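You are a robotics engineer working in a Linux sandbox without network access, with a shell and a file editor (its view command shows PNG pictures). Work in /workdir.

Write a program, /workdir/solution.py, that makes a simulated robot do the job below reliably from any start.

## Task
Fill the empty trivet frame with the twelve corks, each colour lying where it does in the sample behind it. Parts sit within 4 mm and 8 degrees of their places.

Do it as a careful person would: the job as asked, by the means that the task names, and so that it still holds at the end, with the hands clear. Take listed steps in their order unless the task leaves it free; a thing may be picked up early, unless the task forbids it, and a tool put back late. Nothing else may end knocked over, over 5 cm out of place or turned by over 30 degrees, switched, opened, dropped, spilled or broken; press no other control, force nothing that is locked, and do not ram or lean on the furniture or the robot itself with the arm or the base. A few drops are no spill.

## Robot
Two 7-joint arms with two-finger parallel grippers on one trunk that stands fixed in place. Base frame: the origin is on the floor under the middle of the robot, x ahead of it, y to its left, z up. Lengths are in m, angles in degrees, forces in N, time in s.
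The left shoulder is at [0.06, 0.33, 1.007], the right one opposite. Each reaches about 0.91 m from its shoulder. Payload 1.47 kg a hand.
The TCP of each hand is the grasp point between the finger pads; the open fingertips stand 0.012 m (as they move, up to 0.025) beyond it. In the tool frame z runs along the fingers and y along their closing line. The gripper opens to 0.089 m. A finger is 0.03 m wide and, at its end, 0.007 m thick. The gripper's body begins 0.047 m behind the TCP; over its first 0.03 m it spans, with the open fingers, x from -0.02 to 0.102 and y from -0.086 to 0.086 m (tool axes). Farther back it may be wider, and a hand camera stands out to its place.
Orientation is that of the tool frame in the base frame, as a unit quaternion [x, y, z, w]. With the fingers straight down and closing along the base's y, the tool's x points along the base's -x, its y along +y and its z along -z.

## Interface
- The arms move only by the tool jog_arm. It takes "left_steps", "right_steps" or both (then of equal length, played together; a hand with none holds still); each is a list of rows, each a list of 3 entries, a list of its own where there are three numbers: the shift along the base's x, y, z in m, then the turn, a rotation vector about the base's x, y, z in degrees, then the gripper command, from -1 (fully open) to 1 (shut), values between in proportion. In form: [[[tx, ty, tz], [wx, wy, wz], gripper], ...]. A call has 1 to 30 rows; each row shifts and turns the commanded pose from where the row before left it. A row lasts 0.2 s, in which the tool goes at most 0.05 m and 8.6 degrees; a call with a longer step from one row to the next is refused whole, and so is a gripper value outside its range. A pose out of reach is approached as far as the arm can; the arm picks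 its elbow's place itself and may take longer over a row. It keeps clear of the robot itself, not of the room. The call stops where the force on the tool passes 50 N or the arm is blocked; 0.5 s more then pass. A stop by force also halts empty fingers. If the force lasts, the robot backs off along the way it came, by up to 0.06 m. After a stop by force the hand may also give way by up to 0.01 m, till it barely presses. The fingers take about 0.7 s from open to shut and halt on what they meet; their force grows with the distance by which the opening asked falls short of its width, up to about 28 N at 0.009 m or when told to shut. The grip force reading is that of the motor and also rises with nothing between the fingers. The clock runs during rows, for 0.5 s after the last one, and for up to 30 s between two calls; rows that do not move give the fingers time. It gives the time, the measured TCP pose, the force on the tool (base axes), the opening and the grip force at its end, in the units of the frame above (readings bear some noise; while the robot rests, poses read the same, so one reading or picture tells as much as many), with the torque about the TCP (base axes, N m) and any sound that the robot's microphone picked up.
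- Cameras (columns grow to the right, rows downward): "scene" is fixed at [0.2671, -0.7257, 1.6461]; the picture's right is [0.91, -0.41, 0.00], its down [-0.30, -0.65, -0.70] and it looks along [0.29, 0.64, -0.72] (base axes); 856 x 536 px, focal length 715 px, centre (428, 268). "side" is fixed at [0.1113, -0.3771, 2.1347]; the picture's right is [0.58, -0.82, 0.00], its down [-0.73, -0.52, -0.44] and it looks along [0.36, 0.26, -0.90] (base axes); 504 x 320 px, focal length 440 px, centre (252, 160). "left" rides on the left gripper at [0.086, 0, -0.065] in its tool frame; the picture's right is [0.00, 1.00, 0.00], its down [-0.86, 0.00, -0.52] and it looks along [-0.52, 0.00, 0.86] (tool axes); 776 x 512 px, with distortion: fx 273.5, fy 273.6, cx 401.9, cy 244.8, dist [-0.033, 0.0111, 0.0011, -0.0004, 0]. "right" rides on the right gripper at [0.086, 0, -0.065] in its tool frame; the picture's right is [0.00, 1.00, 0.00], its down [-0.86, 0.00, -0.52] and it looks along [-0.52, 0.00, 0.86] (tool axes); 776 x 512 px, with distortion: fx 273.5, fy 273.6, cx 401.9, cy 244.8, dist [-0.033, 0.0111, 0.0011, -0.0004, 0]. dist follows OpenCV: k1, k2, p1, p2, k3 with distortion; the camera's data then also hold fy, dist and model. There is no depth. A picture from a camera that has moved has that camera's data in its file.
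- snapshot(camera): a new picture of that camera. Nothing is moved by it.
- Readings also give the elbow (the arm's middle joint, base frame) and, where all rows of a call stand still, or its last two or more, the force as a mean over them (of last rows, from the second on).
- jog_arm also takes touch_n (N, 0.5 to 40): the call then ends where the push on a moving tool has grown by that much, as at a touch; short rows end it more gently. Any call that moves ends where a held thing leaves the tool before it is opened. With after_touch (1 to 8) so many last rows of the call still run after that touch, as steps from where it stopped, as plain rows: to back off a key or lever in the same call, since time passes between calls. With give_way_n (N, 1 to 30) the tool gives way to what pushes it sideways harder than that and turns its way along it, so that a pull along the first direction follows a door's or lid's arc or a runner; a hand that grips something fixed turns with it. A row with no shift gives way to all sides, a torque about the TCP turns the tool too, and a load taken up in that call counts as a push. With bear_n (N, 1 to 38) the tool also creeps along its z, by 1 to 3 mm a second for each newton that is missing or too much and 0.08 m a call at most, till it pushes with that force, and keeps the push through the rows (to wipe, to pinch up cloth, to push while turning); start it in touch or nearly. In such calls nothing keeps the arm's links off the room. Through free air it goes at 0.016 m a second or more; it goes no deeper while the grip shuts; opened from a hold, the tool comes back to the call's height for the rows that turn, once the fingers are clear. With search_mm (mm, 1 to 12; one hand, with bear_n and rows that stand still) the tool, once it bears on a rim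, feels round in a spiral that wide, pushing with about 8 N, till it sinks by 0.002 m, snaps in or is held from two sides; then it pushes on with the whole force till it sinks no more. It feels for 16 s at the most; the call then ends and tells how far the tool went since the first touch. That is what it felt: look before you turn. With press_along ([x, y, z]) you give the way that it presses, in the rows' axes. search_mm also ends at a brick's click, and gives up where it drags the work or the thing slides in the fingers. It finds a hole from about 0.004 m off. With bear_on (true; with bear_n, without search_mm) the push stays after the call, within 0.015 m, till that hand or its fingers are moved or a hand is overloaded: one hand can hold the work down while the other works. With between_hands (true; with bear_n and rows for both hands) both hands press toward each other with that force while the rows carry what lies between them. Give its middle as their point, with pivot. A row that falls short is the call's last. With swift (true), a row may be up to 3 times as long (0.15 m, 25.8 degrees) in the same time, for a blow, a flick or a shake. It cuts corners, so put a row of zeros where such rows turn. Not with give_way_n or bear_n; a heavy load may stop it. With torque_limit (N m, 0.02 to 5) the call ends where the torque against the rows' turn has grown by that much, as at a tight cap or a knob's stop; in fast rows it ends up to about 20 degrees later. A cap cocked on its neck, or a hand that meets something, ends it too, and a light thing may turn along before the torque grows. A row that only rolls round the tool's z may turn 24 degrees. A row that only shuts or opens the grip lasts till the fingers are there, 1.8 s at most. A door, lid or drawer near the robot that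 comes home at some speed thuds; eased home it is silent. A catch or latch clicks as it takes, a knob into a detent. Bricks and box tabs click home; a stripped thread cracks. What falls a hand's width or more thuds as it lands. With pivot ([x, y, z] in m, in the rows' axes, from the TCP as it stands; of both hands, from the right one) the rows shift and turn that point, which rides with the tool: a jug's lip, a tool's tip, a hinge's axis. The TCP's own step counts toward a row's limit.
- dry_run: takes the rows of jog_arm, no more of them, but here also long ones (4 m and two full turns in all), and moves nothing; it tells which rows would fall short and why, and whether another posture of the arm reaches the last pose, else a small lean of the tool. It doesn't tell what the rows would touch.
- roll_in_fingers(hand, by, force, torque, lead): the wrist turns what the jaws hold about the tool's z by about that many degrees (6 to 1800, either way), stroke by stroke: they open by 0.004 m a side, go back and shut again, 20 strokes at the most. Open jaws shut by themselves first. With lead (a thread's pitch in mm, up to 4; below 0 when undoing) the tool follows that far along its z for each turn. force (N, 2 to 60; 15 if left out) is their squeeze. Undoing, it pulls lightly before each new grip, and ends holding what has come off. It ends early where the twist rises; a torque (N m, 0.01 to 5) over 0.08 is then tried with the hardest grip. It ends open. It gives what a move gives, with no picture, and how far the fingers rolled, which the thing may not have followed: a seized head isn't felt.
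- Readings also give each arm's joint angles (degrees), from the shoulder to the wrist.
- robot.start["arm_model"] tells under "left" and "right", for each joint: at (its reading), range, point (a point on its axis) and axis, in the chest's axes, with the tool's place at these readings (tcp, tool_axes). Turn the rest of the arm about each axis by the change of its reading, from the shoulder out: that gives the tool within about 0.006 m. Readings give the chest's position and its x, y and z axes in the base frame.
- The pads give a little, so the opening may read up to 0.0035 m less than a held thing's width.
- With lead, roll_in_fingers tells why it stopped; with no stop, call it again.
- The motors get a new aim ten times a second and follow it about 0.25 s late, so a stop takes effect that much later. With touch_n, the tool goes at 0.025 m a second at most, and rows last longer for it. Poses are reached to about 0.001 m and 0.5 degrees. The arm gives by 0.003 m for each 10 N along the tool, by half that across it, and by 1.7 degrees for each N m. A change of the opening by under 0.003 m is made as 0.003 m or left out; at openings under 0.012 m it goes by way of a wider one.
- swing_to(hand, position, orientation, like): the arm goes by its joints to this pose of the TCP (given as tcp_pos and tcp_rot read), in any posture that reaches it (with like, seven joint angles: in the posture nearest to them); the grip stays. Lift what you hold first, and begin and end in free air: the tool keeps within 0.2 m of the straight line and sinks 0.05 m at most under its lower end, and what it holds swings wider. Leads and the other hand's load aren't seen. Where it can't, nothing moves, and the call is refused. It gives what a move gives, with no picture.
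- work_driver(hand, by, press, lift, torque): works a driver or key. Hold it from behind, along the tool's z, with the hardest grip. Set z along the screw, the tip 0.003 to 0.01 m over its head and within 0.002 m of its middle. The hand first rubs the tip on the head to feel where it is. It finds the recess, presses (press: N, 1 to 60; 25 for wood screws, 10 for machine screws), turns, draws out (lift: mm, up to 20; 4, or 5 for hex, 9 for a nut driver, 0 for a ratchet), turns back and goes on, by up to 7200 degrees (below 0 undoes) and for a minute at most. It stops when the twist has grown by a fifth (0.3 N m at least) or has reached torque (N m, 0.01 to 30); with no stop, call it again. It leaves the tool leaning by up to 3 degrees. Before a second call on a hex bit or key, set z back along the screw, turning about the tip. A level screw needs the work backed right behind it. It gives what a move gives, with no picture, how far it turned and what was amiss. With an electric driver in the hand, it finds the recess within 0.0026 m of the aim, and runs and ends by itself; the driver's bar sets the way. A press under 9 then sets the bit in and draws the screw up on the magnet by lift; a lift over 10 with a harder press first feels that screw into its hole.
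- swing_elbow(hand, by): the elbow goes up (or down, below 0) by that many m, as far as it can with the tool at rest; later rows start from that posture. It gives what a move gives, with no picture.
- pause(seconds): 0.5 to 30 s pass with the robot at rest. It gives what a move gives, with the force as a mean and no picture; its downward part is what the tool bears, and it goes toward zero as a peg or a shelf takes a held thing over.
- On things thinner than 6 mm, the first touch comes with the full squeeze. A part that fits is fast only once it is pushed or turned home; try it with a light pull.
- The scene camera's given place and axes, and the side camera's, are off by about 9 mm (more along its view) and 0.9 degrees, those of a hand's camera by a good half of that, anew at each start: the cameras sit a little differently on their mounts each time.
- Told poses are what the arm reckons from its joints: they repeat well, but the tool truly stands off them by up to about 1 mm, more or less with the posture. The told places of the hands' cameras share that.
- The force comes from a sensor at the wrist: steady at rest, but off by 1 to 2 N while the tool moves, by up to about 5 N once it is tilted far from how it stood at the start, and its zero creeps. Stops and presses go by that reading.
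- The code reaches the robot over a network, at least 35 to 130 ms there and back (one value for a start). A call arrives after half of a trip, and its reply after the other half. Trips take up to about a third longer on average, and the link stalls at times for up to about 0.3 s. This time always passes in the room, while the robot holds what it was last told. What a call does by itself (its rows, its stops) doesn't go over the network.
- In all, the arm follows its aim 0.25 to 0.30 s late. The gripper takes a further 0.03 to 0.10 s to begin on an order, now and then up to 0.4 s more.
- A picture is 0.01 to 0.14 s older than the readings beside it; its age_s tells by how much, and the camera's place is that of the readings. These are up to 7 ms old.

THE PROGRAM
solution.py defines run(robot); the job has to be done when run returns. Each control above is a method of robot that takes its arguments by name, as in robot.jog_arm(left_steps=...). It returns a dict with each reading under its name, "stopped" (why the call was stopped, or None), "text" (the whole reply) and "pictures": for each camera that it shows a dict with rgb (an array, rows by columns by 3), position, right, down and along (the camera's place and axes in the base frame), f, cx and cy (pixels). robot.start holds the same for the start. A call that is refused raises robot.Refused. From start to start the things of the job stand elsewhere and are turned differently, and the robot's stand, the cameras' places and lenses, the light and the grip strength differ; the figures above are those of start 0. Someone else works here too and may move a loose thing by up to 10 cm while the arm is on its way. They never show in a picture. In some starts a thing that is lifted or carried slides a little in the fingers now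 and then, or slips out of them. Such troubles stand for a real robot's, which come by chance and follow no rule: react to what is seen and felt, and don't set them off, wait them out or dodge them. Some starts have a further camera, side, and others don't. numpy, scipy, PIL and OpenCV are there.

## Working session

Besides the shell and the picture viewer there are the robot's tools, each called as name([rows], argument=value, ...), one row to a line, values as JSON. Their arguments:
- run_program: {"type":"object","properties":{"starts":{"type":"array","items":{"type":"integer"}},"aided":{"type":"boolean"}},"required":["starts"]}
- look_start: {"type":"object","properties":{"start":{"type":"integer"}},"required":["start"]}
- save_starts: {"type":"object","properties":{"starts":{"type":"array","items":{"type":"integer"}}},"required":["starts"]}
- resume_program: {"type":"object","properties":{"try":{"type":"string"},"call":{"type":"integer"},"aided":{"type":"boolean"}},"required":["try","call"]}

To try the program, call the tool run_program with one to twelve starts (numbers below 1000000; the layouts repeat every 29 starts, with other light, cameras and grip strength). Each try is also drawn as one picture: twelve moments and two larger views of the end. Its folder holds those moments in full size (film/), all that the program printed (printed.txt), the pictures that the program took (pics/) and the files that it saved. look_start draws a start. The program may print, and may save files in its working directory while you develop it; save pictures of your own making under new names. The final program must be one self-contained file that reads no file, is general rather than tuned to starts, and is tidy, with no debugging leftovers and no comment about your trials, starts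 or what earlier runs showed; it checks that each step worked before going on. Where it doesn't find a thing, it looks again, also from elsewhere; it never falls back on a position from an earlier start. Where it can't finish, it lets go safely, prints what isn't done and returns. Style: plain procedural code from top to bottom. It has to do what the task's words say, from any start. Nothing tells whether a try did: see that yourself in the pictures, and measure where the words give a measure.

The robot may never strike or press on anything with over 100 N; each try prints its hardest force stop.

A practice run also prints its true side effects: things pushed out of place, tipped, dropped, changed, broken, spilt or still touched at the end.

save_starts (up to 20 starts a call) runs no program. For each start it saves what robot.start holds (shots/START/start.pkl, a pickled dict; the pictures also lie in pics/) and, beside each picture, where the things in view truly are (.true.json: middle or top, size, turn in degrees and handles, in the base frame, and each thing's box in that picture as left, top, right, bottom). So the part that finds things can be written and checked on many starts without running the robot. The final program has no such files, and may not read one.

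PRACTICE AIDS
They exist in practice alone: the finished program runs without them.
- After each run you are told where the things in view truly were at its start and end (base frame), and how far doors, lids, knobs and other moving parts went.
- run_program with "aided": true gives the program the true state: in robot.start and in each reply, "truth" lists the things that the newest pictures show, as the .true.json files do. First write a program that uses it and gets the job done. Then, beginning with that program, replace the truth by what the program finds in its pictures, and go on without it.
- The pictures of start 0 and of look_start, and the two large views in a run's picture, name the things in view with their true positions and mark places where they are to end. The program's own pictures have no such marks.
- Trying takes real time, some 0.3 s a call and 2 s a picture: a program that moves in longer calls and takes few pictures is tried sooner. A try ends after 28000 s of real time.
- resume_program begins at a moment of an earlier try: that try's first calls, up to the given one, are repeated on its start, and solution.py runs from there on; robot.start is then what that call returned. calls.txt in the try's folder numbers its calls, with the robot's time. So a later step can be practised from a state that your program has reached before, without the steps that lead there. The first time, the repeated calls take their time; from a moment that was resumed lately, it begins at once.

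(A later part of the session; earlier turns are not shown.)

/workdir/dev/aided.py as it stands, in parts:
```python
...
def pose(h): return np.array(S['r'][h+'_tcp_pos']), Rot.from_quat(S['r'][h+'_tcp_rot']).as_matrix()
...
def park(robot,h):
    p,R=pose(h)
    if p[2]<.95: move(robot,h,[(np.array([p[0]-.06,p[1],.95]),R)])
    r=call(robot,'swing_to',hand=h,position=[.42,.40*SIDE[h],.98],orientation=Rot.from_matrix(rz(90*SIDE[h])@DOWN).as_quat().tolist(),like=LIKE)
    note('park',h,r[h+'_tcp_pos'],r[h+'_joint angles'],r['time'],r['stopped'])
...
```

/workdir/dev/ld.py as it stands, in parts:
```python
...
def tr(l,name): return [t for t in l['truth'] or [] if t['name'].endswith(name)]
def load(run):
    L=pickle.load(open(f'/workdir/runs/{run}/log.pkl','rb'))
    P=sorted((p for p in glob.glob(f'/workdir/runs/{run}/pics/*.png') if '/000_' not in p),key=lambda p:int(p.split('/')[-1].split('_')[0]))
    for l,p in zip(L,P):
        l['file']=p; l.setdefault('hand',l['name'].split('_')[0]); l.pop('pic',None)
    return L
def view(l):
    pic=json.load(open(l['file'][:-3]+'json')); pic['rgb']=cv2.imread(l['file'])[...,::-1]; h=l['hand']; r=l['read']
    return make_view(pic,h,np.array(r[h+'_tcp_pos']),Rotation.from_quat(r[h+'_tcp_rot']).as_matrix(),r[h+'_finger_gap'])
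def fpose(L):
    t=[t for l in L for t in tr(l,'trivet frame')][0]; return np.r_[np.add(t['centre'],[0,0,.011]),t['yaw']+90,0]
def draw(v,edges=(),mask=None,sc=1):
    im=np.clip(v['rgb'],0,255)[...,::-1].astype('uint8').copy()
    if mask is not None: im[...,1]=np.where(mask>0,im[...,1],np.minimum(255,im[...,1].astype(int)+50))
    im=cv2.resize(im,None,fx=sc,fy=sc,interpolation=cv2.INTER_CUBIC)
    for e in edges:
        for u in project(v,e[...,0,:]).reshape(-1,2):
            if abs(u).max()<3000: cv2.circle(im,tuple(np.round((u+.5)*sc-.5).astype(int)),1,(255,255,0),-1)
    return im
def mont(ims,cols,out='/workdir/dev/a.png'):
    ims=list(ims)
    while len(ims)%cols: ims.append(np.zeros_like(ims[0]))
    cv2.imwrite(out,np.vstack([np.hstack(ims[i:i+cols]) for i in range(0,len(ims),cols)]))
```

View /workdir/dev/a.png

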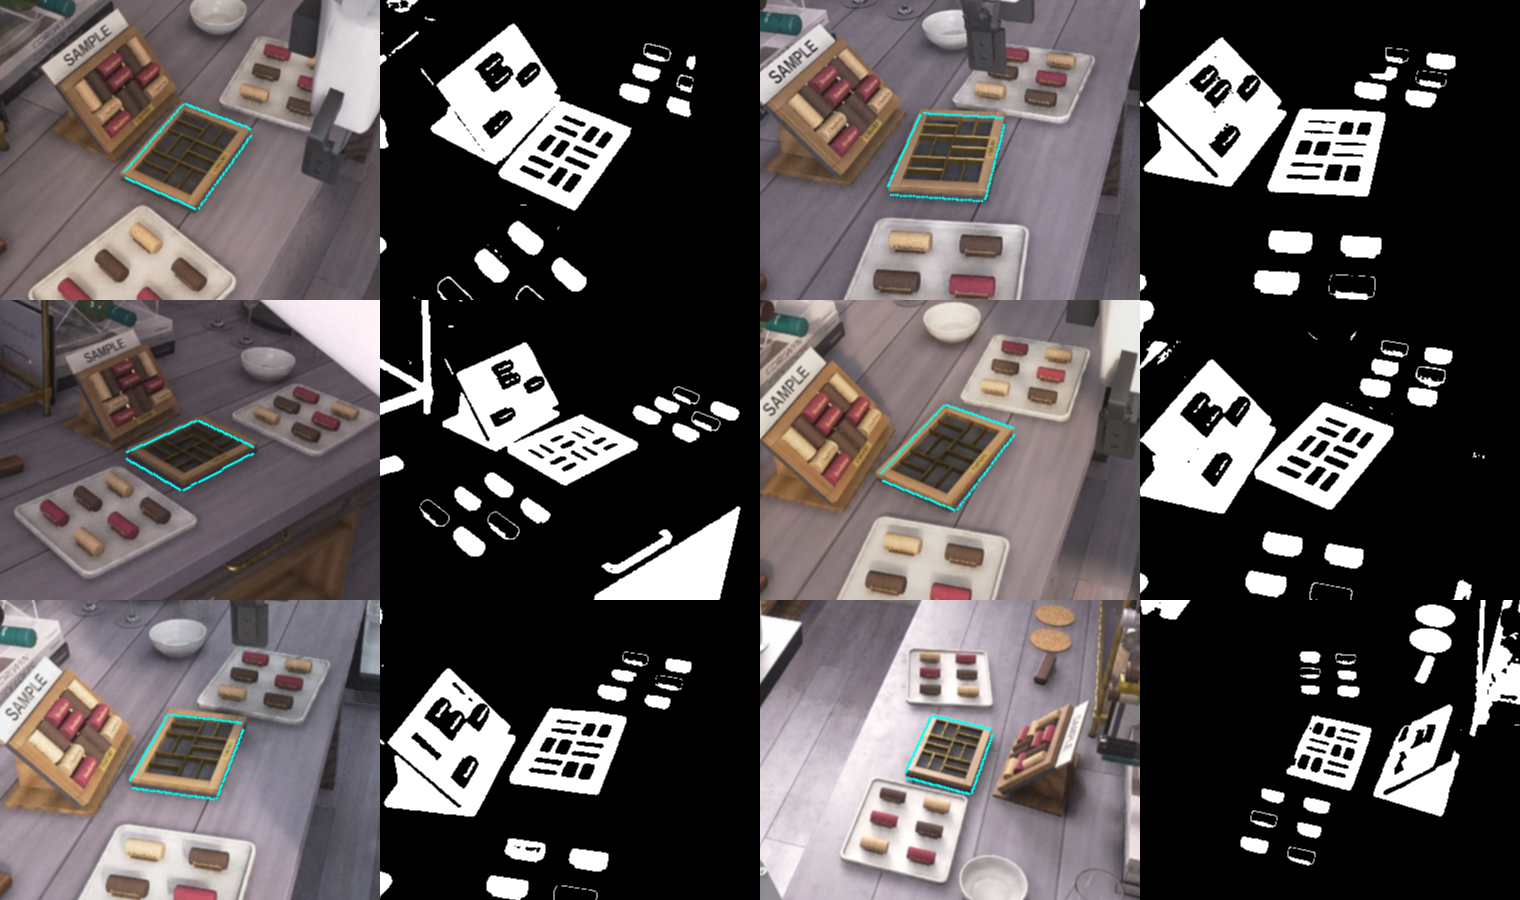

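```bash
cd /workdir; cat > dev/vis.py <<'E'
import cv2
import numpy as np
from scipy.ndimage import map_coordinates, maximum_filter
from scipy.optimize import linear_sum_assignment
from scipy.spatial.transform import Rotation

SIDE = {"left": 1, "right": -1}
UP = np.array([0.0, 0.0, 1.0])
DOWN = np.diag([-1.0, 1.0, -1.0])
OPEN = 0.089
CAMERA_AT = np.array([0.086, 0.0, -0.065])
CAMERA_AXES = np.array([[0, 1, 0], [-0.8563, 0, -0.5165], [-0.5165, 0, 0.8563]])

TABLE = 0.76
RADIUS, LENGTH = 0.011, 0.048
RIM_HEIGHT = 0.022
RIM_OUTER = np.array([0.0648, 0.0907])
RIM_INNER = np.array([0.0506, 0.07665])
WOOD_DEPTH, SLOT_DEPTH = 0.01065, 0.01015
SAMPLE_TILT, SAMPLE_HEIGHT = 50.0, 0.07

SLOTS = [(0.039, 0.0, 90), (0.013, 0.0, 90),
         (0.026, 0.039, 0), (0.026, 0.065, 0), (-0.013, 0.052, 90), (-0.039, 0.052, 90),
         (0.026, -0.039, 0), (0.026, -0.065, 0), (-0.013, -0.052, 90), (-0.039, -0.052, 90),
         (-0.026, -0.013, 0), (-0.026, 0.013, 0)]
CONTRAST = {"pale": [1, 0, -1], "dark": [-0.2, -0.2, -0.2], "wine": [1, -1, 0],
            "wood": [1, 0, -1], "finger": [-0.15, -0.15, -0.15]}

readings = {}
mounts = {hand: np.zeros(6) for hand in SIDE}


def turn(axis, degrees):
    return Rotation.from_euler(axis, degrees, degrees=True).as_matrix()


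def axes_of(pose):
    """Axes of a pose (x, y, z, yaw, pitch); the pitch raises its x axis."""
    return Rotation.from_euler("ZY", [pose[3], -pose[4]], degrees=True).as_matrix()


def fingertip(gap):
    """How far the fingertips stand beyond the TCP at this opening."""
    return np.interp(gap, [0, 0.022, 0.048, 0.06, OPEN], [0.0238, 0.0248, 0.0225, 0.0207, 0.012])


def make_view(picture):
    """A smoothed, colour-balanced picture with its camera and a mask of its usable pixels."""
    rgb = cv2.GaussianBlur(picture["rgb"].astype(np.float32), (0, 0), 0.7)
    red, _, blue = rgb[::4, ::4].reshape(-1, 3).T
    grey = (blue > 50) & (abs(red - blue) < 0.25 * red)
    cast = np.sqrt(np.median(red[grey] / blue[grey])) if grey.any() else 1.0
    rgb *= np.float32([1 / cast, 1, cast])
    axes = np.array([picture[k] for k in ("right", "down", "along")])
    return dict(picture, rgb=rgb, eye=np.array(picture["position"]), axes=axes,
                free=np.pad(np.ones(np.subtract(rgb.shape[:2], 8), np.float32), 4))


def mounted(view, mount):
    """A hand's view with its camera shifted and turned on the hand by the six numbers of mount."""
    axes = CAMERA_AXES @ view["tool"].T
    return dict(view, eye=view["tcp"] + view["tool"] @ CAMERA_AT + mount[:3] @ axes,
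                axes=Rotation.from_rotvec(mount[3:]).as_matrix() @ axes)


def project(view, points):
    x, y, depth = np.moveaxis((points - view["eye"]) @ view["axes"].T, -1, 0)
    x, y = x / np.maximum(depth, 1e-3), y / np.maximum(depth, 1e-3)
    k1, k2, p1, p2, k3 = view.get("dist", [0] * 5)
    r = x * x + y * y
    gain = 1 + r * (k1 + r * (k2 + r * k3))
    u = (x * gain + 2 * p1 * x * y + p2 * (r + 2 * x * x)) * view["f"] + view["cx"]
    v = (y * gain + 2 * p2 * x * y + p1 * (r + 2 * y * y)) * view.get("fy", view["f"]) + view["cy"]
    return np.stack([u, v], -1)


def sample(image, pixels, order=1):
    return map_coordinates(image, [pixels[..., 1], pixels[..., 0]], order=order)


def tints(rgb):
    """Warmth and redness of colours, nearly the same in light and shade."""
    total = rgb.sum(-1) + 30
    return (rgb[..., 0] - rgb[..., 2]) / total, (rgb[..., 0] - rgb[..., 1]) / total


def mask_hand(view, holding):
    """Mark the pixels that the hand and a held cork hide."""
    half, tip = view["gap"] / 2, fingertip(view["gap"])
    solids = [[(x, s * (half + y), z) for x in (-0.018, 0.018)
               for y, z in ((-0.002, tip), (0.01, tip), (-0.002, -0.045), (0.034, -0.02), (0.05, -0.045))]
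              for s in (-1, 1)]
    solids.append([(x, y, -0.036) for x in (-0.02, 0.01) for y in (-0.07, 0.07)])
    if holding:
        solids.append([(x, y, tip + z) for x in (-0.012, 0.012) for y in (-half, half) for z in (-0.01, 0.014)])
    for solid in solids:
        corners = project(view, view["tcp"] + np.array(solid) @ view["tool"].T)
        cv2.fillConvexPoly(view["free"], cv2.convexHull(corners.astype(np.int32)), 0)


def straight(start, end, outward, count):
    """An edge as rows of (point, direction along it, direction out of the thing)."""
    points = np.linspace(start, end, count)
    return np.stack(np.broadcast_arrays(points, np.subtract(end, start), outward), 1)


def placed(edges, position, axes):
    edges = np.array(edges) @ axes.T
    edges[..., 0, :] += position
    return edges


def rim_edges(view, pose):
    """The four outer, then the four inner borders of a frame's wood as the view shows them."""
    axes = axes_of(pose)
    eye = (view["eye"] - pose[:3]) @ axes
    edges = []
    for half, depth, facing in ((RIM_OUTER, WOOD_DEPTH, 1), (RIM_INNER, SLOT_DEPTH, -1)):
        for k, s in ((0, 1), (0, -1), (1, 1), (1, -1)):
            middle, along = np.eye(3)[k] * s * half[k], np.eye(3)[1 - k] * (half[1 - k] - 0.004)
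            outward = np.eye(3)[k] * s * facing
            if (eye - middle) @ outward > 0:
                middle, outward = middle - depth * UP, -UP
            edges.append(straight(middle - along, middle + along, outward, 36))
    return placed(edges, pose[:3], axes)


def finger_edges(view):
    """The borders of both fingertips that the hand's own camera sees."""
    half = view["gap"] / 2 + 0.0002
    tip = np.interp(view["gap"], [LENGTH, 0.064, OPEN], [0.0211, 0.0182, 0.0102])
    lines = [[(-0.01, half, tip + 0.0003), (0.01, half, tip + 0.0003), (0, -1, 0)],
             [(-0.0148, half, tip - 0.028), (-0.0148, half, tip - 0.007), (0, -1, 0)],
             [(0.016, half + 0.0068, tip - 0.012), (0.016, half + 0.0068, tip - 0.003), (0, 1, 0)],
             [(0.015, half + 0.0027, tip), (0.015, half + 0.0047, tip), (0, 0, 1)]]
    edges = [straight(*(np.array(line) * [1, s, 1]), 10) for s in (-1, 1) for line in lines]
    return placed(edges, view["tcp"], view["tool"])


def cork_edges(view, pose):
    """A side, an end, the other side and the other end of a cork's outline in the view."""
    axis = axes_of(pose)[:, 0]
    eye = view["eye"] - pose[:3]
    near = eye - (eye @ axis) * axis
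    graze = np.arccos(RADIUS / np.linalg.norm(near))
    near /= np.linalg.norm(near)
    aside = np.cross(axis, near)
    spread = np.linspace(-0.75, 0.75, 14)[:, None]
    edges = []
    for s in (-1, 1):
        out = near * np.cos(graze) + s * aside * np.sin(graze)
        edges.append(straight(RADIUS * out - 0.021 * axis, RADIUS * out + 0.021 * axis, out, 14))
        arc = np.pi + spread * (np.pi - graze) if s * eye @ axis > LENGTH / 2 else spread * graze
        out = near * np.cos(arc) + aside * np.sin(arc)
        edges.append(np.stack([s * axis * LENGTH / 2 + RADIUS * out, np.cross(axis, out), s * axis + out], 1))
    return placed(edges, pose[:3], np.eye(3))


def find_edges(view, kind, edges, reach):
    """Where the picture changes most steeply across each model edge: pixels, normals, and if clearly."""
    image = view["rgb"] @ np.float32(CONTRAST[kind])
    pixels = project(view, edges[..., 0, :])
    along, out = (project(view, edges[..., 0, :] + 1e-4 * edges[..., k, :]) - pixels for k in (1, 2))
    along /= np.linalg.norm(along, axis=-1, keepdims=True) + 1e-12
    normal = along[..., ::-1] * [-1, 1]
    normal *= np.sign((normal * out).sum(-1, keepdims=True))
    steps = np.arange(-reach - 1.5, reach + 1.6, 0.5)
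    line = pixels[..., None, :] + steps[:, None] * normal[..., None, :]
    profile = sum(sample(image, line + k * along[..., None, :]) for k in (-1.5, 0, 1.5)) / 3
    fall = profile[..., :-4] - profile[..., 4:]
    best = fall[..., 1:-1].argmax(-1)[..., None] + 1
    before, peak, after = (np.take_along_axis(fall, best + k, -1) for k in (-1, 0, 1))
    fraction = np.clip(0.5 * (before - after) / np.minimum(before - 2 * peak + after, -1e-6), -1, 1)
    pixels = pixels + normal * (steps[best + 2] + 0.5 * fraction)
    return pixels, normal, (peak[..., 0] > 6) & ((kind == "finger") | (sample(view["free"], pixels) > 0.99))


def fit_edges(outlines, guess, spread, reaches):
    """Adjust parameters, each known to within its spread, until model edges lie on picture edges.

    outlines(parameters) lists (view, kind of thing, model edges). Gives the parameters and, for
    each outline, the share of each edge that the picture bears out.
    """
    def misses(x):
        return [((project(view, edges[..., 0, :]) - pixels) * normal).sum(-1)
                for (view, _, edges), (pixels, normal, _) in zip(outlines(x), found)]

    def flat(rows):
        return np.concatenate([row.ravel() for row in rows])

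    spread = np.array(spread)
    offset = np.zeros(len(spread))
    for reach in reaches:
        x = guess + offset * spread
        found = [find_edges(*outline, reach) for outline in outlines(x)]
        clear, miss = flat(f[2] for f in found), flat(misses(x))
        slope = np.array([flat(misses(x + 1e-3 * s)) - miss for s in np.diag(spread)]).T / 1e-3
        step = np.zeros(len(spread))
        for width in np.geomspace(reach, reach / 5, 6):
            trusted = slope.T * clear / (1 + ((miss + slope @ step) / width) ** 2)
            step = -np.linalg.solve(trusted @ slope + np.eye(len(step)), trusted @ miss + offset)
        offset += step
    x = guess + offset * spread
    return x, [(f[2] & (abs(miss) < 1.2)).mean(1) for f, miss in zip(found, misses(x))]


def rectangle(half, weight, count):
    """Template rows (x, y, weight) along the outline of a rectangle."""
    corners = np.array([[1, 1], [-1, 1], [-1, -1], [1, -1]]) * half
    points = np.linspace(corners, np.roll(corners, 1, 0), count, endpoint=False).reshape(-1, 2)
    return np.c_[points, np.full(len(points), weight / len(points))]


def scan(view, mask, template, guess, reach, step, turns):
    """Lay a template on a mask at level shifts and turns of the guess; gives poses and scores."""
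    steps = np.arange(-reach, reach + step / 2, step)
    poses = guess + np.stack(np.meshgrid(steps, steps, 0, turns, 0, indexing="ij"), -1)[:, :, 0, :, 0]
    scores = []
    for level in np.moveaxis(poses, 2, 0):
        points = level[:, :, None, :3] + template[:, :2] @ axes_of(level[0, 0])[:, :2].T
        scores.append(sample(mask, project(view, points), 0) @ template[:, 2])
    return poses, np.stack(scores, -1)


def search_rim(view, guess, reach):
    """The pose around the guess at which a wooden rim best fits the view, and its score."""
    warmth, redness = tints(view["rgb"])
    wood = ((warmth > 0.07) & (redness < 0.15)) * view["free"]
    template = np.r_[rectangle(RIM_OUTER - 0.004, 0.5, 6), rectangle(RIM_OUTER - 0.01, 0.5, 6),
                     rectangle(RIM_OUTER + 0.005, -0.5, 6), rectangle(RIM_OUTER + 0.012, -0.5, 6)]
    for reach, step, turns in ((reach, 0.006, np.arange(-40, 41, 5)), (0.008, 0.001, np.arange(-5, 6))):
        poses, scores = scan(view, wood, template, guess, reach, step, turns)
        guess = poses[scores > scores.max() - 1e-6][0]
    return guess, scores.max()


def fit_mount(views, frame):
    """Work out how a camera sits on its hand from views of the frame and of the fingertips."""
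    def outlines(x, count, fingers):
        seen = [mounted(view, x[:6]) for view in views[:count]]
        return ([(view, "wood", rim_edges(view, x[6:])) for view in seen]
                + [(view, "finger", finger_edges(view)) for view in seen if fingers])

    spread = [0.004, 0.004, 0.007, 0.01, 0.01, 0.01, 0.02, 0.02, 0.002, 5, 0]
    x = np.r_[np.zeros(6), frame]
    for count in range(1, len(views) + 1):
        x, _ = fit_edges(lambda x: outlines(x, count, False), x, spread, (20, 14, 8, 4))
    x, shares = fit_edges(lambda x: outlines(x, len(views), True), x, spread, (10, 6, 4, 3, 3))
    return x[:6], x[6:], min(share.mean() for share in shares)
E
python - <<'E'
import re
s=open('/workdir/dev/ld.py').read()
s=s.replace("def view(l):","def view(l,mount=np.zeros(6),holding=False):")
s=re.sub(r"    return make_view\(pic,h.*","    v=mounted(dict(make_view(pic),tcp=np.array(r[h+'_tcp_pos']),tool=Rotation.from_quat(r[h+'_tcp_rot']).as_matrix(),gap=r[h+'_finger_gap']),mount); mask_hand(v,holding); return v",s)
open('/workdir/dev/ld.py','w').write(s)
E
cat > dev/t3.py <<'E'
from ld import *
import time
cal=pickle.load(open('dev/cal.pkl','rb'))
for s in (0,1,5,8,10,12,14,15,16,17):
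    L=load('005_start%d'%s); T=fpose(L); D={l['name']:l for l in L}
    for h in SIDE:
        k='005_start%d'%s+h
        if k not in cal: continue
        t0=time.time()
        V=[view(D[h+'_'+n]) for n in '346']
        f,sc=search_rim(V[0],T+[.02,-.02,0,3,0],.06)
        m,f2,q=fit_mount(V,f); c=cal[k]
        print(k[4:],'%.2f'%sc,(f-T)[:2]*1e3,'frame',(f2-T)[:3]*1e3,'dm',(m[:3]-c[3:6])*1e3,np.degrees(m[3:]-c[:3]),'q %.2f'%q,'%.1fs'%(time.time()-t0))
E
python dev/t3.py
```

```text
start0left 0.81 [0. 5.] frame [-0.6   0.37  0.47] dm [-0.02 -0.1  -0.1 ] [ 0.1  -0.02 -0.  ] q 0.39 0.5s
start0right 0.50 [-4. -8.] frame [-0.65 -0.74  5.4 ] dm [ 3.3   3.   -4.95] [-0.34  0.72 -2.04] q 0.26 0.5s
start1left 0.79 [-1.  2.] frame [-0.3   0.75  0.81] dm [-0.2  -0.22  0.46] [ 0.14 -0.13 -0.05] q 0.32 0.5s
start1right 0.73 [-5. -3.] frame [-0.7   0.35  0.59] dm [ 0.21 -0.07  0.42] [0.07 0.14 0.11] q 0.44 0.5s
start5right 0.77 [-2. -6.] frame [-0.71  1.05  0.87] dm [0.22 0.   0.4 ] [ 0.    0.1  -0.03] q 0.51 0.5s
start8left 0.83 [7. 5.] frame [-0.37  0.26  0.97] dm [-0.   -0.1  -0.07] [ 0.03 -0.02 -0.03] q 0.54 0.5s
start10left 0.69 [-3.  3.] frame [0.01 0.12 0.67] dm [ 0.24 -0.09  0.16] [ 0.07  0.06 -0.09] q 0.53 0.5s
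start10right 0.77 [ 1. -5.] frame [-0.14  0.22  0.71] dm [ 0.13 -0.    0.31] [ 0.04  0.05 -0.07] q 0.38 0.5s
start12right 0.77 [ 5. -4.] frame [-1.07 -0.03  1.24] dm [ 0.31 -0.38  0.13] [ 0.27  0.12 -0.14] q 0.38 0.5s
start14left 0.38 [59. 39.] frame [58.76 55.62  3.23] dm [ -4.68   5.03 -12.77] [-2.46 -0.37  3.04] q 0.19 0.5s
start15left 0.73 [-5. -1.] frame [0.15 0.48 0.84] dm [ 0.29  0.09 -0.05] [-0.    0.1  -0.09] q 0.52 0.5s
start15right 0.73 [ 1. -3.] frame [-0.06 -0.11  0.47] dm [ 0.14 -0.05  0.33] [0.04 0.08 0.01] q 0.29 0.5s
start16left 0.73 [0. 2.] frame [0.19 0.33 0.41] dm [ 0.21 -0.06  0.2 ] [ 0.05  0.06 -0.09] q 0.54 0.5s
start16right 0.69 [-3. -4.] frame [ 0.42 -0.24  0.4 ] dm [-0.14  0.11  0.6 ] [-0.06 -0.03  0.06] q 0.58 0.5s
start17left 0.75 [2. 5.] frame [-0.27  0.81  0.34] dm [-0.06 -0.3   0.19] [ 0.15 -0.05  0.02] q 0.44 0.5s
start17right 0.81 [-9. -5.] frame [-0.41  0.33  0.74] dm [ 0.4   0.28 -0.17] [-0.07  0.13 -0.2 ] q 0.49 0.5s
```

```bash
cd /workdir; cat >> dev/vis.py <<'E'


def surface_colour(view, pose):
    """Median colour of the part of a cork that faces the camera, or None where it is hidden."""
    axis = axes_of(pose)[:, 0]
    towards = view["eye"] - pose[:3]
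    towards = towards / np.linalg.norm(towards) + axes_of(pose)[:, 2]
    towards -= (towards @ axis) * axis
    towards /= np.linalg.norm(towards)
    along, around = np.meshgrid(np.linspace(-0.016, 0.016, 9), np.linspace(-0.5, 0.5, 5))
    out = np.cos(around)[..., None] * towards + np.sin(around)[..., None] * np.cross(axis, towards)
    pixels = project(view, pose[:3] + along[..., None] * axis + RADIUS * out)
    pixels = pixels[sample(view["free"], pixels) > 0.99]
    if len(pixels) < 20:
        return None
    return np.median([sample(view["rgb"][..., k], pixels) for k in range(3)], axis=1)


def search_corks(view, guess, reach):
    warmth, redness = tints(view["rgb"])
    mask = (warmth > 0.05) * view["free"]
    template = np.r_[rectangle([0.02, 0.008], 0.7, 4), rectangle([0.012, 0.002], 0.3, 2),
                     rectangle([0.032, 0.019], -1, 6)]
    poses, scores = scan(view, mask, template, guess, reach, 0.004, np.arange(-90, 90, 15))
    found = []
    while scores.max() > 0.45:
        k = np.unravel_index(scores.argmax(), scores.shape)
        found.append((poses[k], scores[k]))
        scores[np.linalg.norm(poses[..., :2] - poses[k][:2], axis=-1) < 0.019] = 0
    return found


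def fit_cork(views, guess, colour, spread):
    return fit_edges(lambda x: [(view, colour, cork_edges(view, x)) for view in views], guess, spread, (10, 6, 3, 3))
E
cat > dev/cal7.py <<'E'
from ld import *
C={}
for r in sorted(glob.glob('runs/00[67]_*')):
    r=r[5:]; L=load(r); T=fpose(L); D={l['name']:l for l in L}
    for h,ns in(('left',(1,2,4)),('right',(0,6,8))):
        V=[view(D['done%d'%n]) for n in ns]
        f,sc=search_rim(V[0],T+[.02,-.02,0,3,0],.06)
        V=[view(D['hover%d'%n],holding=True) for n in ns]
        m,f2,q=fit_mount(V,f); C[r,h]=m,f2
        print(r,h,'%.2f'%sc,(f2-T)[:3]*1e3,m[:3]*1e3,np.degrees(m[3:]),'%.2f'%q)
pickle.dump(C,open('dev/cal7.pkl','wb'))
E
python dev/cal7.py
cat > dev/t4.py <<'E'
from ld import *
C=pickle.load(open('dev/cal7.pkl','rb')); ims=[]; R=[]; col=[]
for r in sorted({k[0] for k in C}):
    L=load(r); E=[]
    for l in L:
        m,f=C[r,l['hand']]
        if l['name'].startswith('hover'):
            v=view(l,m,True); x,sh=fit_edges(lambda x:[(v,'wood',rim_edges(v,x))],f+[.002,-.002,0,1,0],[.01,.01,.0005,3,0],(10,6,3,3))
            E.append(np.r_[(x-f)[:3]*1e3,(x-f)[3],sh[0][[0,1,4,5]].sum(),sh[0][[2,3,6,7]].sum()])
            if r.endswith(('t3','t14')) and l['name'][5:] in('5','7','10'): ims.append(draw(v,[rim_edges(v,x),finger_edges(v)],v['free']))
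        if l['name'].startswith('cork'):
            v=view(l,m); t=min(tr(l,'cork'),key=lambda t:np.linalg.norm(t['centre']-v['tcp']))
            T=np.r_[t['centre'],t['yaw']+90,0]; c=search_corks(v,T+[.005,.005,0,7,0],.02); k=t['name'][:4]
            x,sh=fit_cork([v],c[0][0],k,[.01,.01,.01,10,0]); d=x-T; d[3]=(d[3]+90)%180-90
            s=SIDE[l['hand']]; R.append((k,np.r_[d[:3]*1e3*[1,s,1],d[3],c[0][1],sh[0].min(),sh[0].mean()]))
    E=np.array(E); print(r,'hover max',abs(E[:,:4]).max(0),'std',E[:,:4].std(0),'min share',E[:,4:].min(0))
for k in('pale','dark','wine'):
    A=np.array([a for n,a in R if n==k]); print(k,'mean',A.mean(0),'\n   min',A.min(0),'\n   max',A.max(0),'\n   std',A.std(0))
mont(ims,2)
E
python dev/t4.py
```

```text
006_start0 left 0.67 [-0.59  0.31  1.48] [ 3.89 -2.37 -6.62] [-0.5   0.27 -0.04] 0.20
006_start0 right 0.48 [0.95 1.5  2.65] [ 2.06 -1.15  7.87] [ 0.41 -0.14 -0.07] 0.16
007_start1 left 0.67 [0.77 1.3  2.03] [ 0.16 -1.57  1.28] [-0.11 -0.07  0.49] 0.24
007_start1 right 0.56 [0.12 0.02 2.82] [ 1.14 -0.74 -4.87] [ 0.21 -0.25  0.87] 0.04
007_start14 left 0.52 [15.29 13.01 -4.48] [-9.18 -8.04 15.8 ] [-0.6   0.51 -0.41] 0.05
007_start14 right 0.56 [-0.98  0.15  1.58] [-0.81 -0.27  4.47] [0.44 0.18 0.24] 0.11
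007_start15 left 0.67 [0.41 0.54 2.35] [-4.52  2.3  -3.32] [ 0.37 -0.21 -0.31] 0.23
007_start15 right 0.56 [-1.34 -0.12  0.75] [-0.98 -2.44 -5.56] [0.59 0.05 0.63] 0.07
007_start17 left 0.58 [-0.07  0.56  0.96] [  3.21  -0.84 -11.19] [ 0.2  -0.   -0.28] 0.12
007_start17 right 0.54 [-0.88  0.26  2.12] [ 5.28 -4.63 -6.96] [0.68 0.13 0.09] 0.14
007_start2 left 0.60 [0.79 0.76 2.96] [ -3.94   5.79 -10.07] [ 0.16  0.11 -0.15] 0.11
007_start2 right 0.58 [-0.72  0.79  2.45] [-0.69 -1.27 -0.52] [0.72 0.22 0.48] 0.05
007_start3 left 0.67 [0.96 0.74 2.59] [2.37 0.51 5.29] [-0.53 -0.16  0.6 ] 0.20
007_start3 right 0.56 [0.29 0.28 2.2 ] [ 4.71 -1.28  3.38] [ 0.33  0.12 -0.05] 0.18
007_start5 left 0.67 [1.05 0.9  2.81] [-3.59  1.82 -0.85] [ 0.21 -0.23  0.19] 0.29
007_start5 right 0.58 [-0.36  0.22  2.64] [-0.52  0.28 -5.5 ] [ 0.25 -0.29 -0.58] 0.08
007_start8 left 0.67 [-0.05 -0.03  1.92] [ 4.87 -4.45 -7.48] [ 0.1  -0.44 -0.39] 0.28
007_start8 right 0.58 [-1.34  1.53  2.29] [ 1.74 -1.38  1.3 ] [1.69 0.2  0.98] 0.16
006_start0 hover max [0.76 5.53 0.53 0.12] std [0.31 1.56 0.34 0.06] min share [1.31 0.  ]
007_start1 hover max [0.52 5.81 0.62 0.11] std [0.22 2.36 0.21 0.06] min share [1.31 0.03]
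007_start14 hover max [2.19 6.69 0.89 0.18] std [0.65 2.36 0.38 0.08] min share [1.28 0.06]
007_start15 hover max [1.02 6.04 0.83 0.35] std [0.44 1.8  0.33 0.12] min share [1.31 0.17]
007_start17 hover max [0.51 6.4  0.73 0.17] std [0.24 1.79 0.32 0.08] min share [1.31 0.39]
007_start2 hover max [0.66 4.14 0.56 0.45] std [0.3  1.55 0.31 0.17] min share [1.31 0.  ]
007_start3 hover max [1.11 5.71 1.28 0.38] std [0.49 2.38 0.4  0.13] min share [1.28 0.  ]
007_start5 hover max [0.5  1.75 0.36 0.17] std [0.2  0.81 0.14 0.07] min share [1.31 0.03]
007_start8 hover max [0.86 6.45 0.72 0.47] std [0.26 2.42 0.36 0.2 ] min share [0.97 0.31]
pale mean [ 0.6   0.01 -0.62  0.27  0.99  0.78  0.94] 
   min [ -1.52 -10.7  -10.52  -0.65   0.92   0.29   0.75] 
   max [12.89  2.55  0.86  1.93  1.    1.    1.  ] 
   std [2.95 2.71 2.39 0.59 0.02 0.25 0.07]
dark mean [ 0.68 -0.09 -0.48  0.13  1.    0.14  0.78] 
   min [ -0.92 -10.54 -10.64  -0.86   0.96   0.07   0.77] 
   max [12.91  2.58  1.51  1.7   1.    0.21  0.8 ] 
   std [2.96 2.57 2.54 0.56 0.01 0.03 0.01]
wine mean [ 0.6   0.33 -1.24  0.23  0.99  0.69  0.92] 
   min [ -1.07 -11.12 -10.54  -0.97   0.83   0.21   0.8 ] 
   max [12.37  2.9   0.88  1.66  1.    1.    1.  ] 
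   std [2.82 2.79 2.35 0.56 0.04 0.3  0.07]
```

View /workdir/dev/a.png

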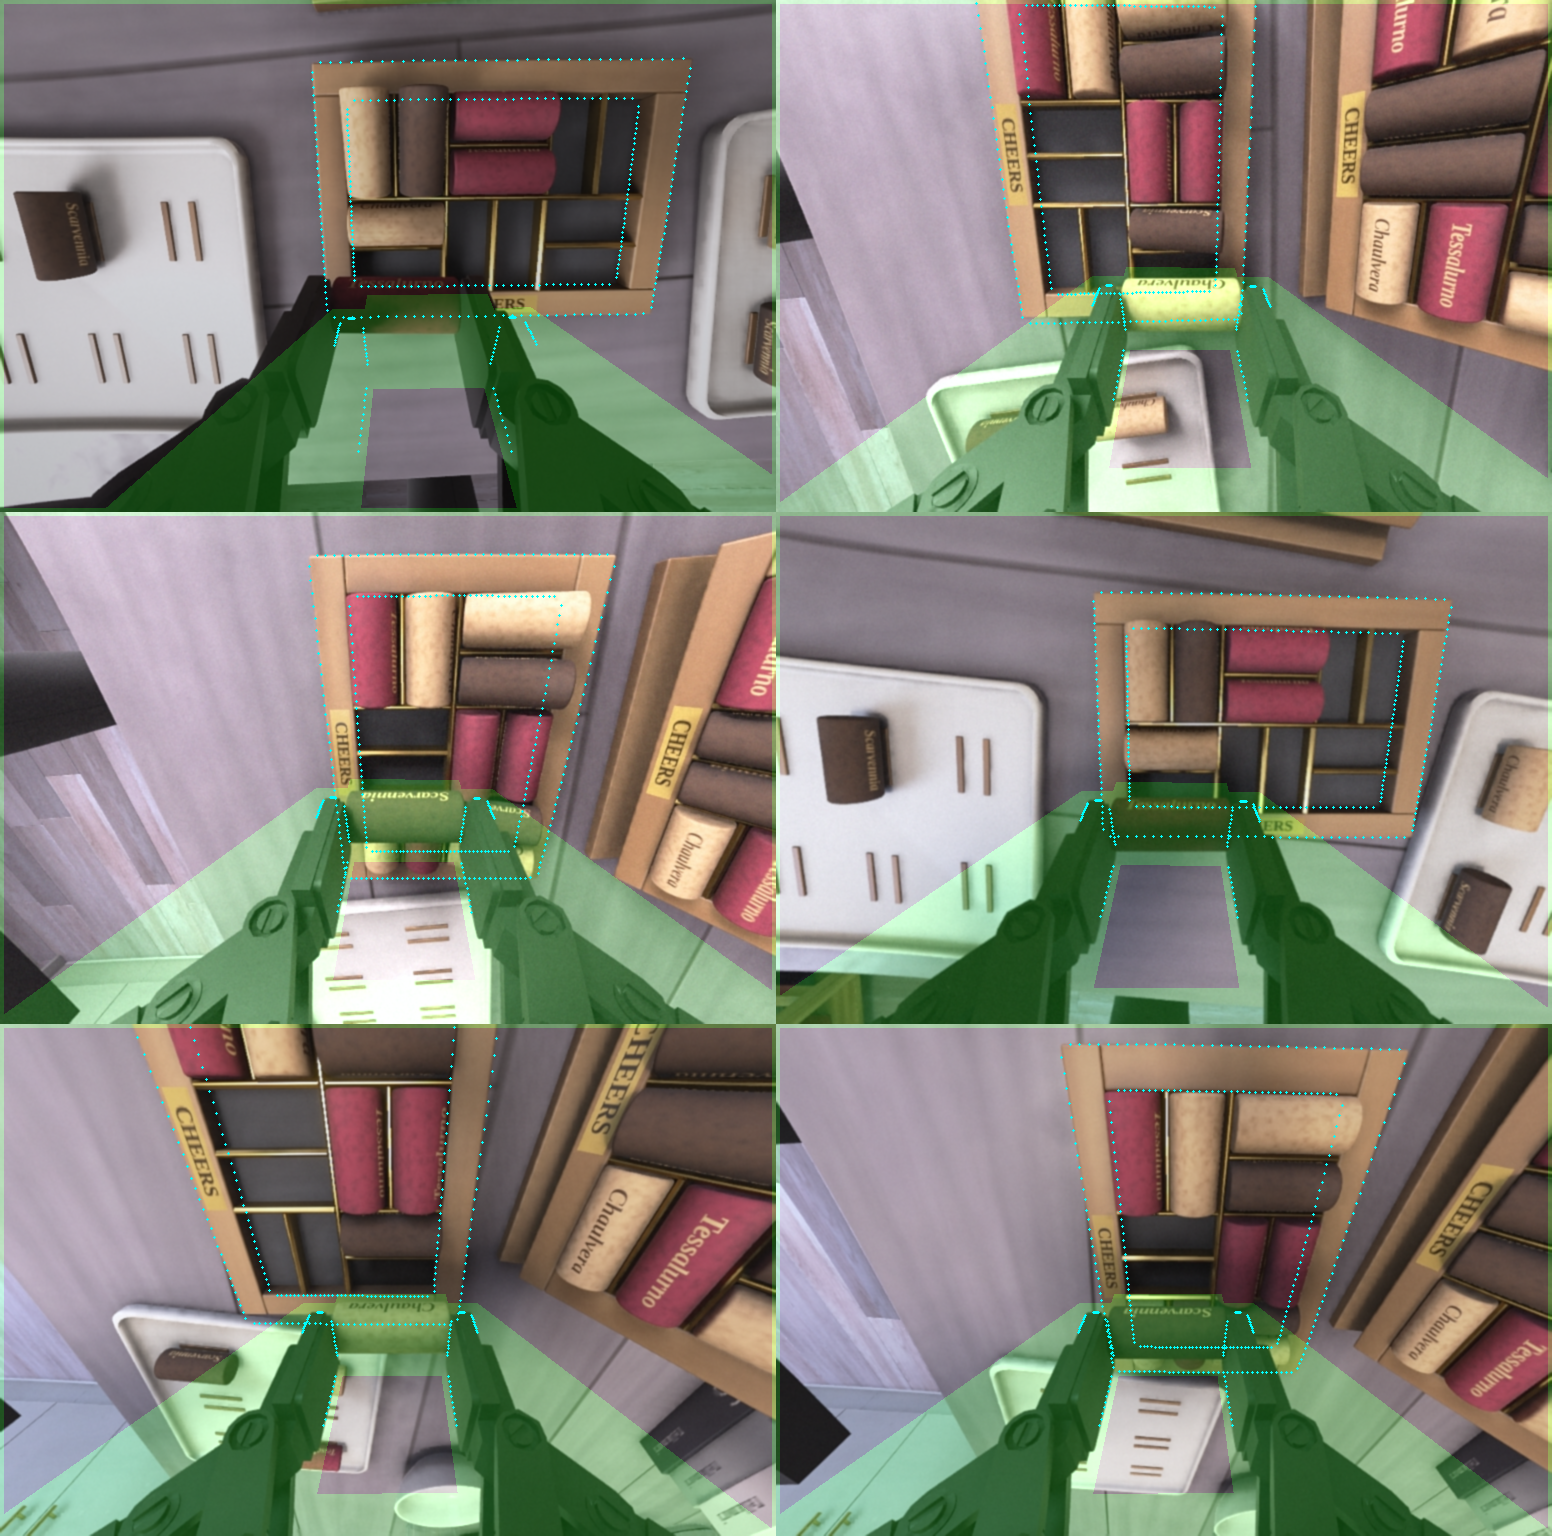

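```bash
cd /workdir; cat > dev/t5.py <<'E'
from ld import *
cal=pickle.load(open('dev/cal.pkl','rb')); ims=[]
for s in (0,1,5,8,10,12,14,15,16,17):
    L=load('005_start%d'%s); T=fpose(L); D={l['name']:l for l in L}
    ts=[t for l in L for t in tr(l,'sample trivet')]
    for h in SIDE:
        k='005_start%d'%s+h
        if k not in cal or (h,s) in(('right',0),('right',16),('left',14),('right',14)): continue
        m=np.r_[cal[k][3:6],cal[k][:3]]
        V=[view(D[h+'_'+n],m) for n in '0236']
        g=np.r_[T[0]+.15,T[1],.76+.07,0,50]
        p,sc=search_rim(V[0],g,.1)
        x,sh=fit_edges(lambda x:[(v,'wood',rim_edges(v,x)[:4]) for v in V],p,[.01,.01,.01,4,5],(16,10,6,4,3))
        print(k[4:],'%.2f'%sc,(x-p)[:3]*1e3,'rel',(x-T)[:3]*1e3,x[3:],'z',round(x[2],4),[round(q.mean(),2).item() for q in sh],(x[:3]-ts[0]['centre'])*1e3 if ts else '')
        if s in(1,8) and h=='left': ims+=[draw(v,[rim_edges(v,x)]) for v in (V[0],V[2])]
mont(ims,2)
E
python dev/t5.py; sed -i "s/R.append((k,/(r,l['hand'])==('007_start14','left') or R.append((k,/" dev/t4.py; cp dev/a.png dev/b.png; python dev/t4.py | tail -12
```

```text
start0left 0.46 [16.62 -3.67 -0.85] rel [95.62 -0.67 47.15] [ 2.2  44.09] z 0.8292 [0.35, 0.31, 0.17, 0.24] [-61.38   6.33  -1.85]
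start1left 0.54 [13.55 -0.56  0.78] rel [94.55 -4.56 48.78] [-1.77 46.09] z 0.8308 [0.26, 0.16, 0.19, 0.34] [-58.45  18.44  -0.22]
start1right 0.48 [13.46  1.55  1.78] rel [92.46 -4.45 49.78] [-1.73 48.06] z 0.8318 [0.26, 0.28, 0.18, 0.33] [-60.54  18.55   0.78]
start5right 0.40 [-2.34  2.84 12.42] rel [76.66  4.84 60.42] [-0.21 64.62] z 0.8424 [0.22, 0.17, 0.19, 0.26] [-85.34 -42.16  11.42]
start8left 0.42 [ 16.89  -4.92 -12.03] rel [136.89 -28.92  35.97] [-14.14  59.53] z 0.818 [0.45, 0.23, 0.26, 0.35] [-33.11   8.08 -13.03]
start10left 0.42 [12.3   3.32 -7.72] rel [91.3  13.32 40.28] [ 8.82 50.38] z 0.8223 [0.25, 0.18, 0.15, 0.26] [-83.7   14.32  -8.72]
start10right 0.62 [18.38  2.76 -1.99] rel [96.38 13.76 46.01] [ 9.06 42.1 ] z 0.828 [0.26, 0.15, 0.19, 0.24] [-78.62  14.76  -2.99]
start12right 0.52 [  9.3    0.47 -12.39] rel [135.3    9.47  35.61] [ 8.12 58.64] z 0.8176 [0.52, 0.21, 0.26, 0.26] [-32.7   -5.53 -13.39]
start15left 0.35 [ 9.19 -1.88 -5.64] rel [ 88.19 -15.88  42.36] [-10.43  52.98] z 0.8244 [0.25, 0.14, 0.21, 0.28] [-79.81 -75.88  -6.64]
start15right 0.38 [-0.12  3.61 -0.46] rel [106.88  57.61  47.54] [-36.29  57.25] z 0.8295 [0.08, 0.04, 0.05, 0.04] [-61.12  -2.39  -1.46]
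start16left 0.50 [ 13.46   6.07 -12.55] rel [144.46  -1.93  35.45] [-6.57 58.75] z 0.8174 [0.55, 0.27, 0.29, 0.33] [-32.54   4.07 -13.55]
start17left 0.44 [ 6.39  6.49 -5.2 ] rel [88.39  2.49 42.8 ] [ 1.51 54.08] z 0.8248 [0.26, 0.2, 0.17, 0.25] [-74.61 -72.51  -6.2 ]
start17right 0.42 [14.82 -0.06 -8.9 ] rel [92.82  0.94 39.1 ] [ 1.36 48.57] z 0.8211 [0.24, 0.22, 0.18, 0.25] [-70.18 -74.06  -9.9 ]
pale mean [-0.1   0.63 -0.06  0.3   0.99  0.77  0.94] 
   min [-1.52 -0.83 -1.58 -0.65  0.92  0.29  0.75] 
   max [0.85 2.55 0.86 1.93 1.   1.   1.  ] 
   std [0.56 0.85 0.64 0.6  0.02 0.25 0.07]
dark mean [-0.03  0.5   0.11  0.16  1.    0.14  0.78] 
   min [-0.92 -0.93 -1.95 -0.86  0.96  0.07  0.77] 
   max [1.15 2.58 1.51 1.7  1.   0.21 0.8 ] 
   std [0.5  0.77 0.7  0.56 0.01 0.03 0.01]
wine mean [-0.07  0.98 -0.69  0.28  0.99  0.68  0.92] 
   min [-1.07 -0.87 -2.47 -0.97  0.83  0.21  0.8 ] 
   max [0.84 2.9  0.88 1.66 1.   1.   1.  ] 
   std [0.5  0.82 0.75 0.54 0.04 0.3  0.07]
```

View /workdir/dev/b.png

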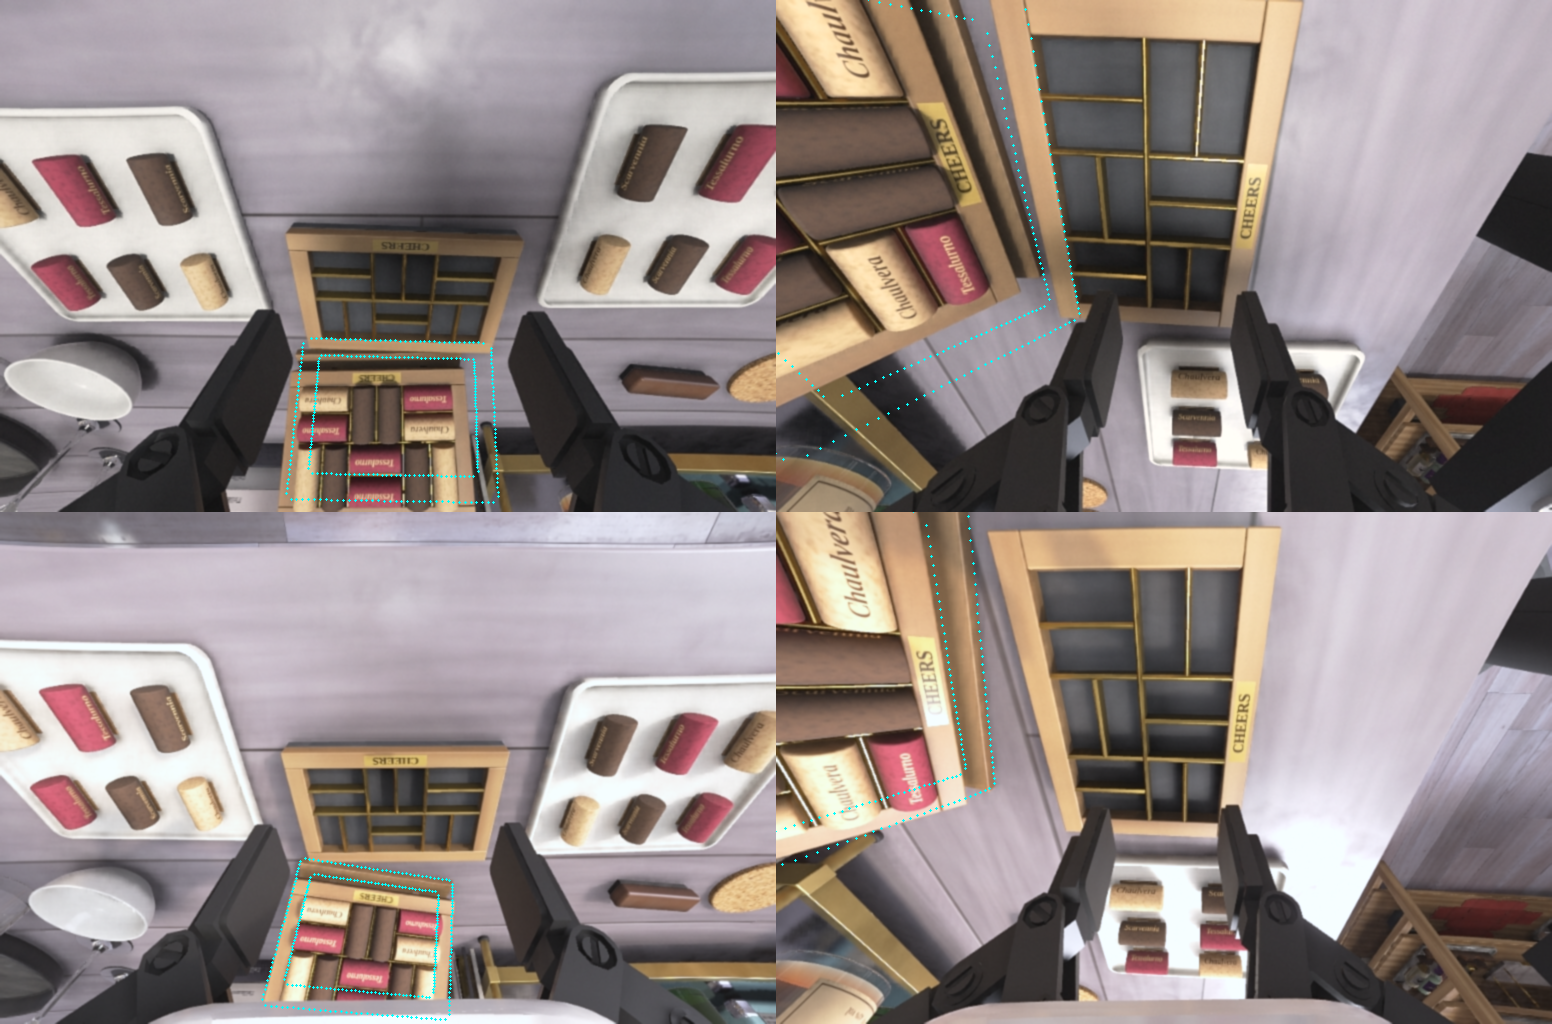

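```bash
cd /workdir; cat > dev/t6.py <<'E'
from ld import *
cal=pickle.load(open('dev/cal.pkl','rb')); ims=[]
PAT='wine wine dark pale pale wine dark pale wine pale dark dark'.split()
def slots(x):
    A=axes_of(x); return [placed(np.zeros((1,3,3)),x[:3]+A@[X,Y,0],A)[0,0] for X,Y,a in SLOTS],A
def ce(v,x,i):
    A=axes_of(x); X,Y,a=SLOTS[i]; ax=A@turn('z',a)[:,0]
    return cork_edges(v,np.r_[x[:3]+A@[X,Y,0],np.degrees(np.arctan2(ax[1],ax[0])),np.degrees(np.arcsin(ax[2]))])
for s in (0,1,5,8,10,12,15,16,17):
    L=load('005_start%d'%s); T=fpose(L); D={l['name']:l for l in L}
    ts=[t for l in L for t in tr(l,'sample trivet')][0]
    h='right' if s in(5,12) else 'left'
    k='005_start%d'%s+h
    m=np.r_[cal[k][3:6],cal[k][:3]]
    V=[view(D[h+'_'+n],m) for n in '01236']
    g=np.r_[ts['centre'],ts['yaw']+90,50]; best=None
    for dx in(-.03,-.02,-.01):
      for dz in(-.005,.005):
        p=g+np.r_[turn('z',g[3])@[dx,0,dz],0,0]
        x,sh=fit_edges(lambda x:[(v,'wine',np.concatenate([ce(v,x,i) for i in(0,1,5,8)])) for v in V],p,[.01,.01,.01,4,5],(20,14,8,5,3))
        q=np.mean(sh)
        if best is None or q>best[0]: best=q,x
    q,x=best
    print(k[4:],'%.2f'%q,'rel frame',(x-T)[:3]*1e3,x[3:],'vs box',(x-g)[:3]@turn('z',g[3])*1e3,g[3],ts['size'])
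    if s in(1,8): ims+=[draw(v,[rim_edges(v,x)]+[ce(v,x,i) for i in(0,1,5,8)]) for v in (V[0],V[3])]
mont(ims,2)
E
python dev/t6.py
```

```text
start0left 0.21 rel frame [137.33  -8.53  52.95] [ 4.34 51.27] vs box [-19.73  -0.15   3.95] 4.0 [0.182, 0.132, 0.142]
start1left 0.23 rel frame [133.73 -23.63  53.65] [ 2.35 52.32] vs box [-19.28   0.05   4.65] 2.0 [0.182, 0.132, 0.142]
start5right 0.15 rel frame [143.21  44.7   53.44] [ 9.4  49.84] vs box [-18.9    1.     4.44] 10.0 [0.182, 0.132, 0.142]
start8left 0.18 rel frame [150.51 -31.56  53.54] [-14.01  52.77] vs box [-20.22   0.56   4.54] -14.0 [0.182, 0.132, 0.142]
start10left 0.14 rel frame [155.46   0.26  53.56] [-1.27 53.43] vs box [-19.55   0.92   4.56] -1.0 [0.182, 0.132, 0.142]
start12right 0.17 rel frame [149.67  11.52  52.67] [ 8.06 49.26] vs box [-18.64  -0.89   3.67] 8.0 [0.182, 0.132, 0.142]
start15left 0.16 rel frame [149.42  59.57  52.34] [ 2.02 49.8 ] vs box [-18.58   0.21   3.34] 2.0 [0.182, 0.132, 0.142]
start16left 0.19 rel frame [157.08  -2.74  53.74] [-6.22 55.91] vs box [-20.17   0.81   4.74] -7.0 [0.182, 0.132, 0.142]
start17left 0.18 rel frame [143.9   73.4   52.39] [ 4.02 50.01] vs box [-19.16  -0.27   3.39] 4.0 [0.182, 0.132, 0.142]
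```

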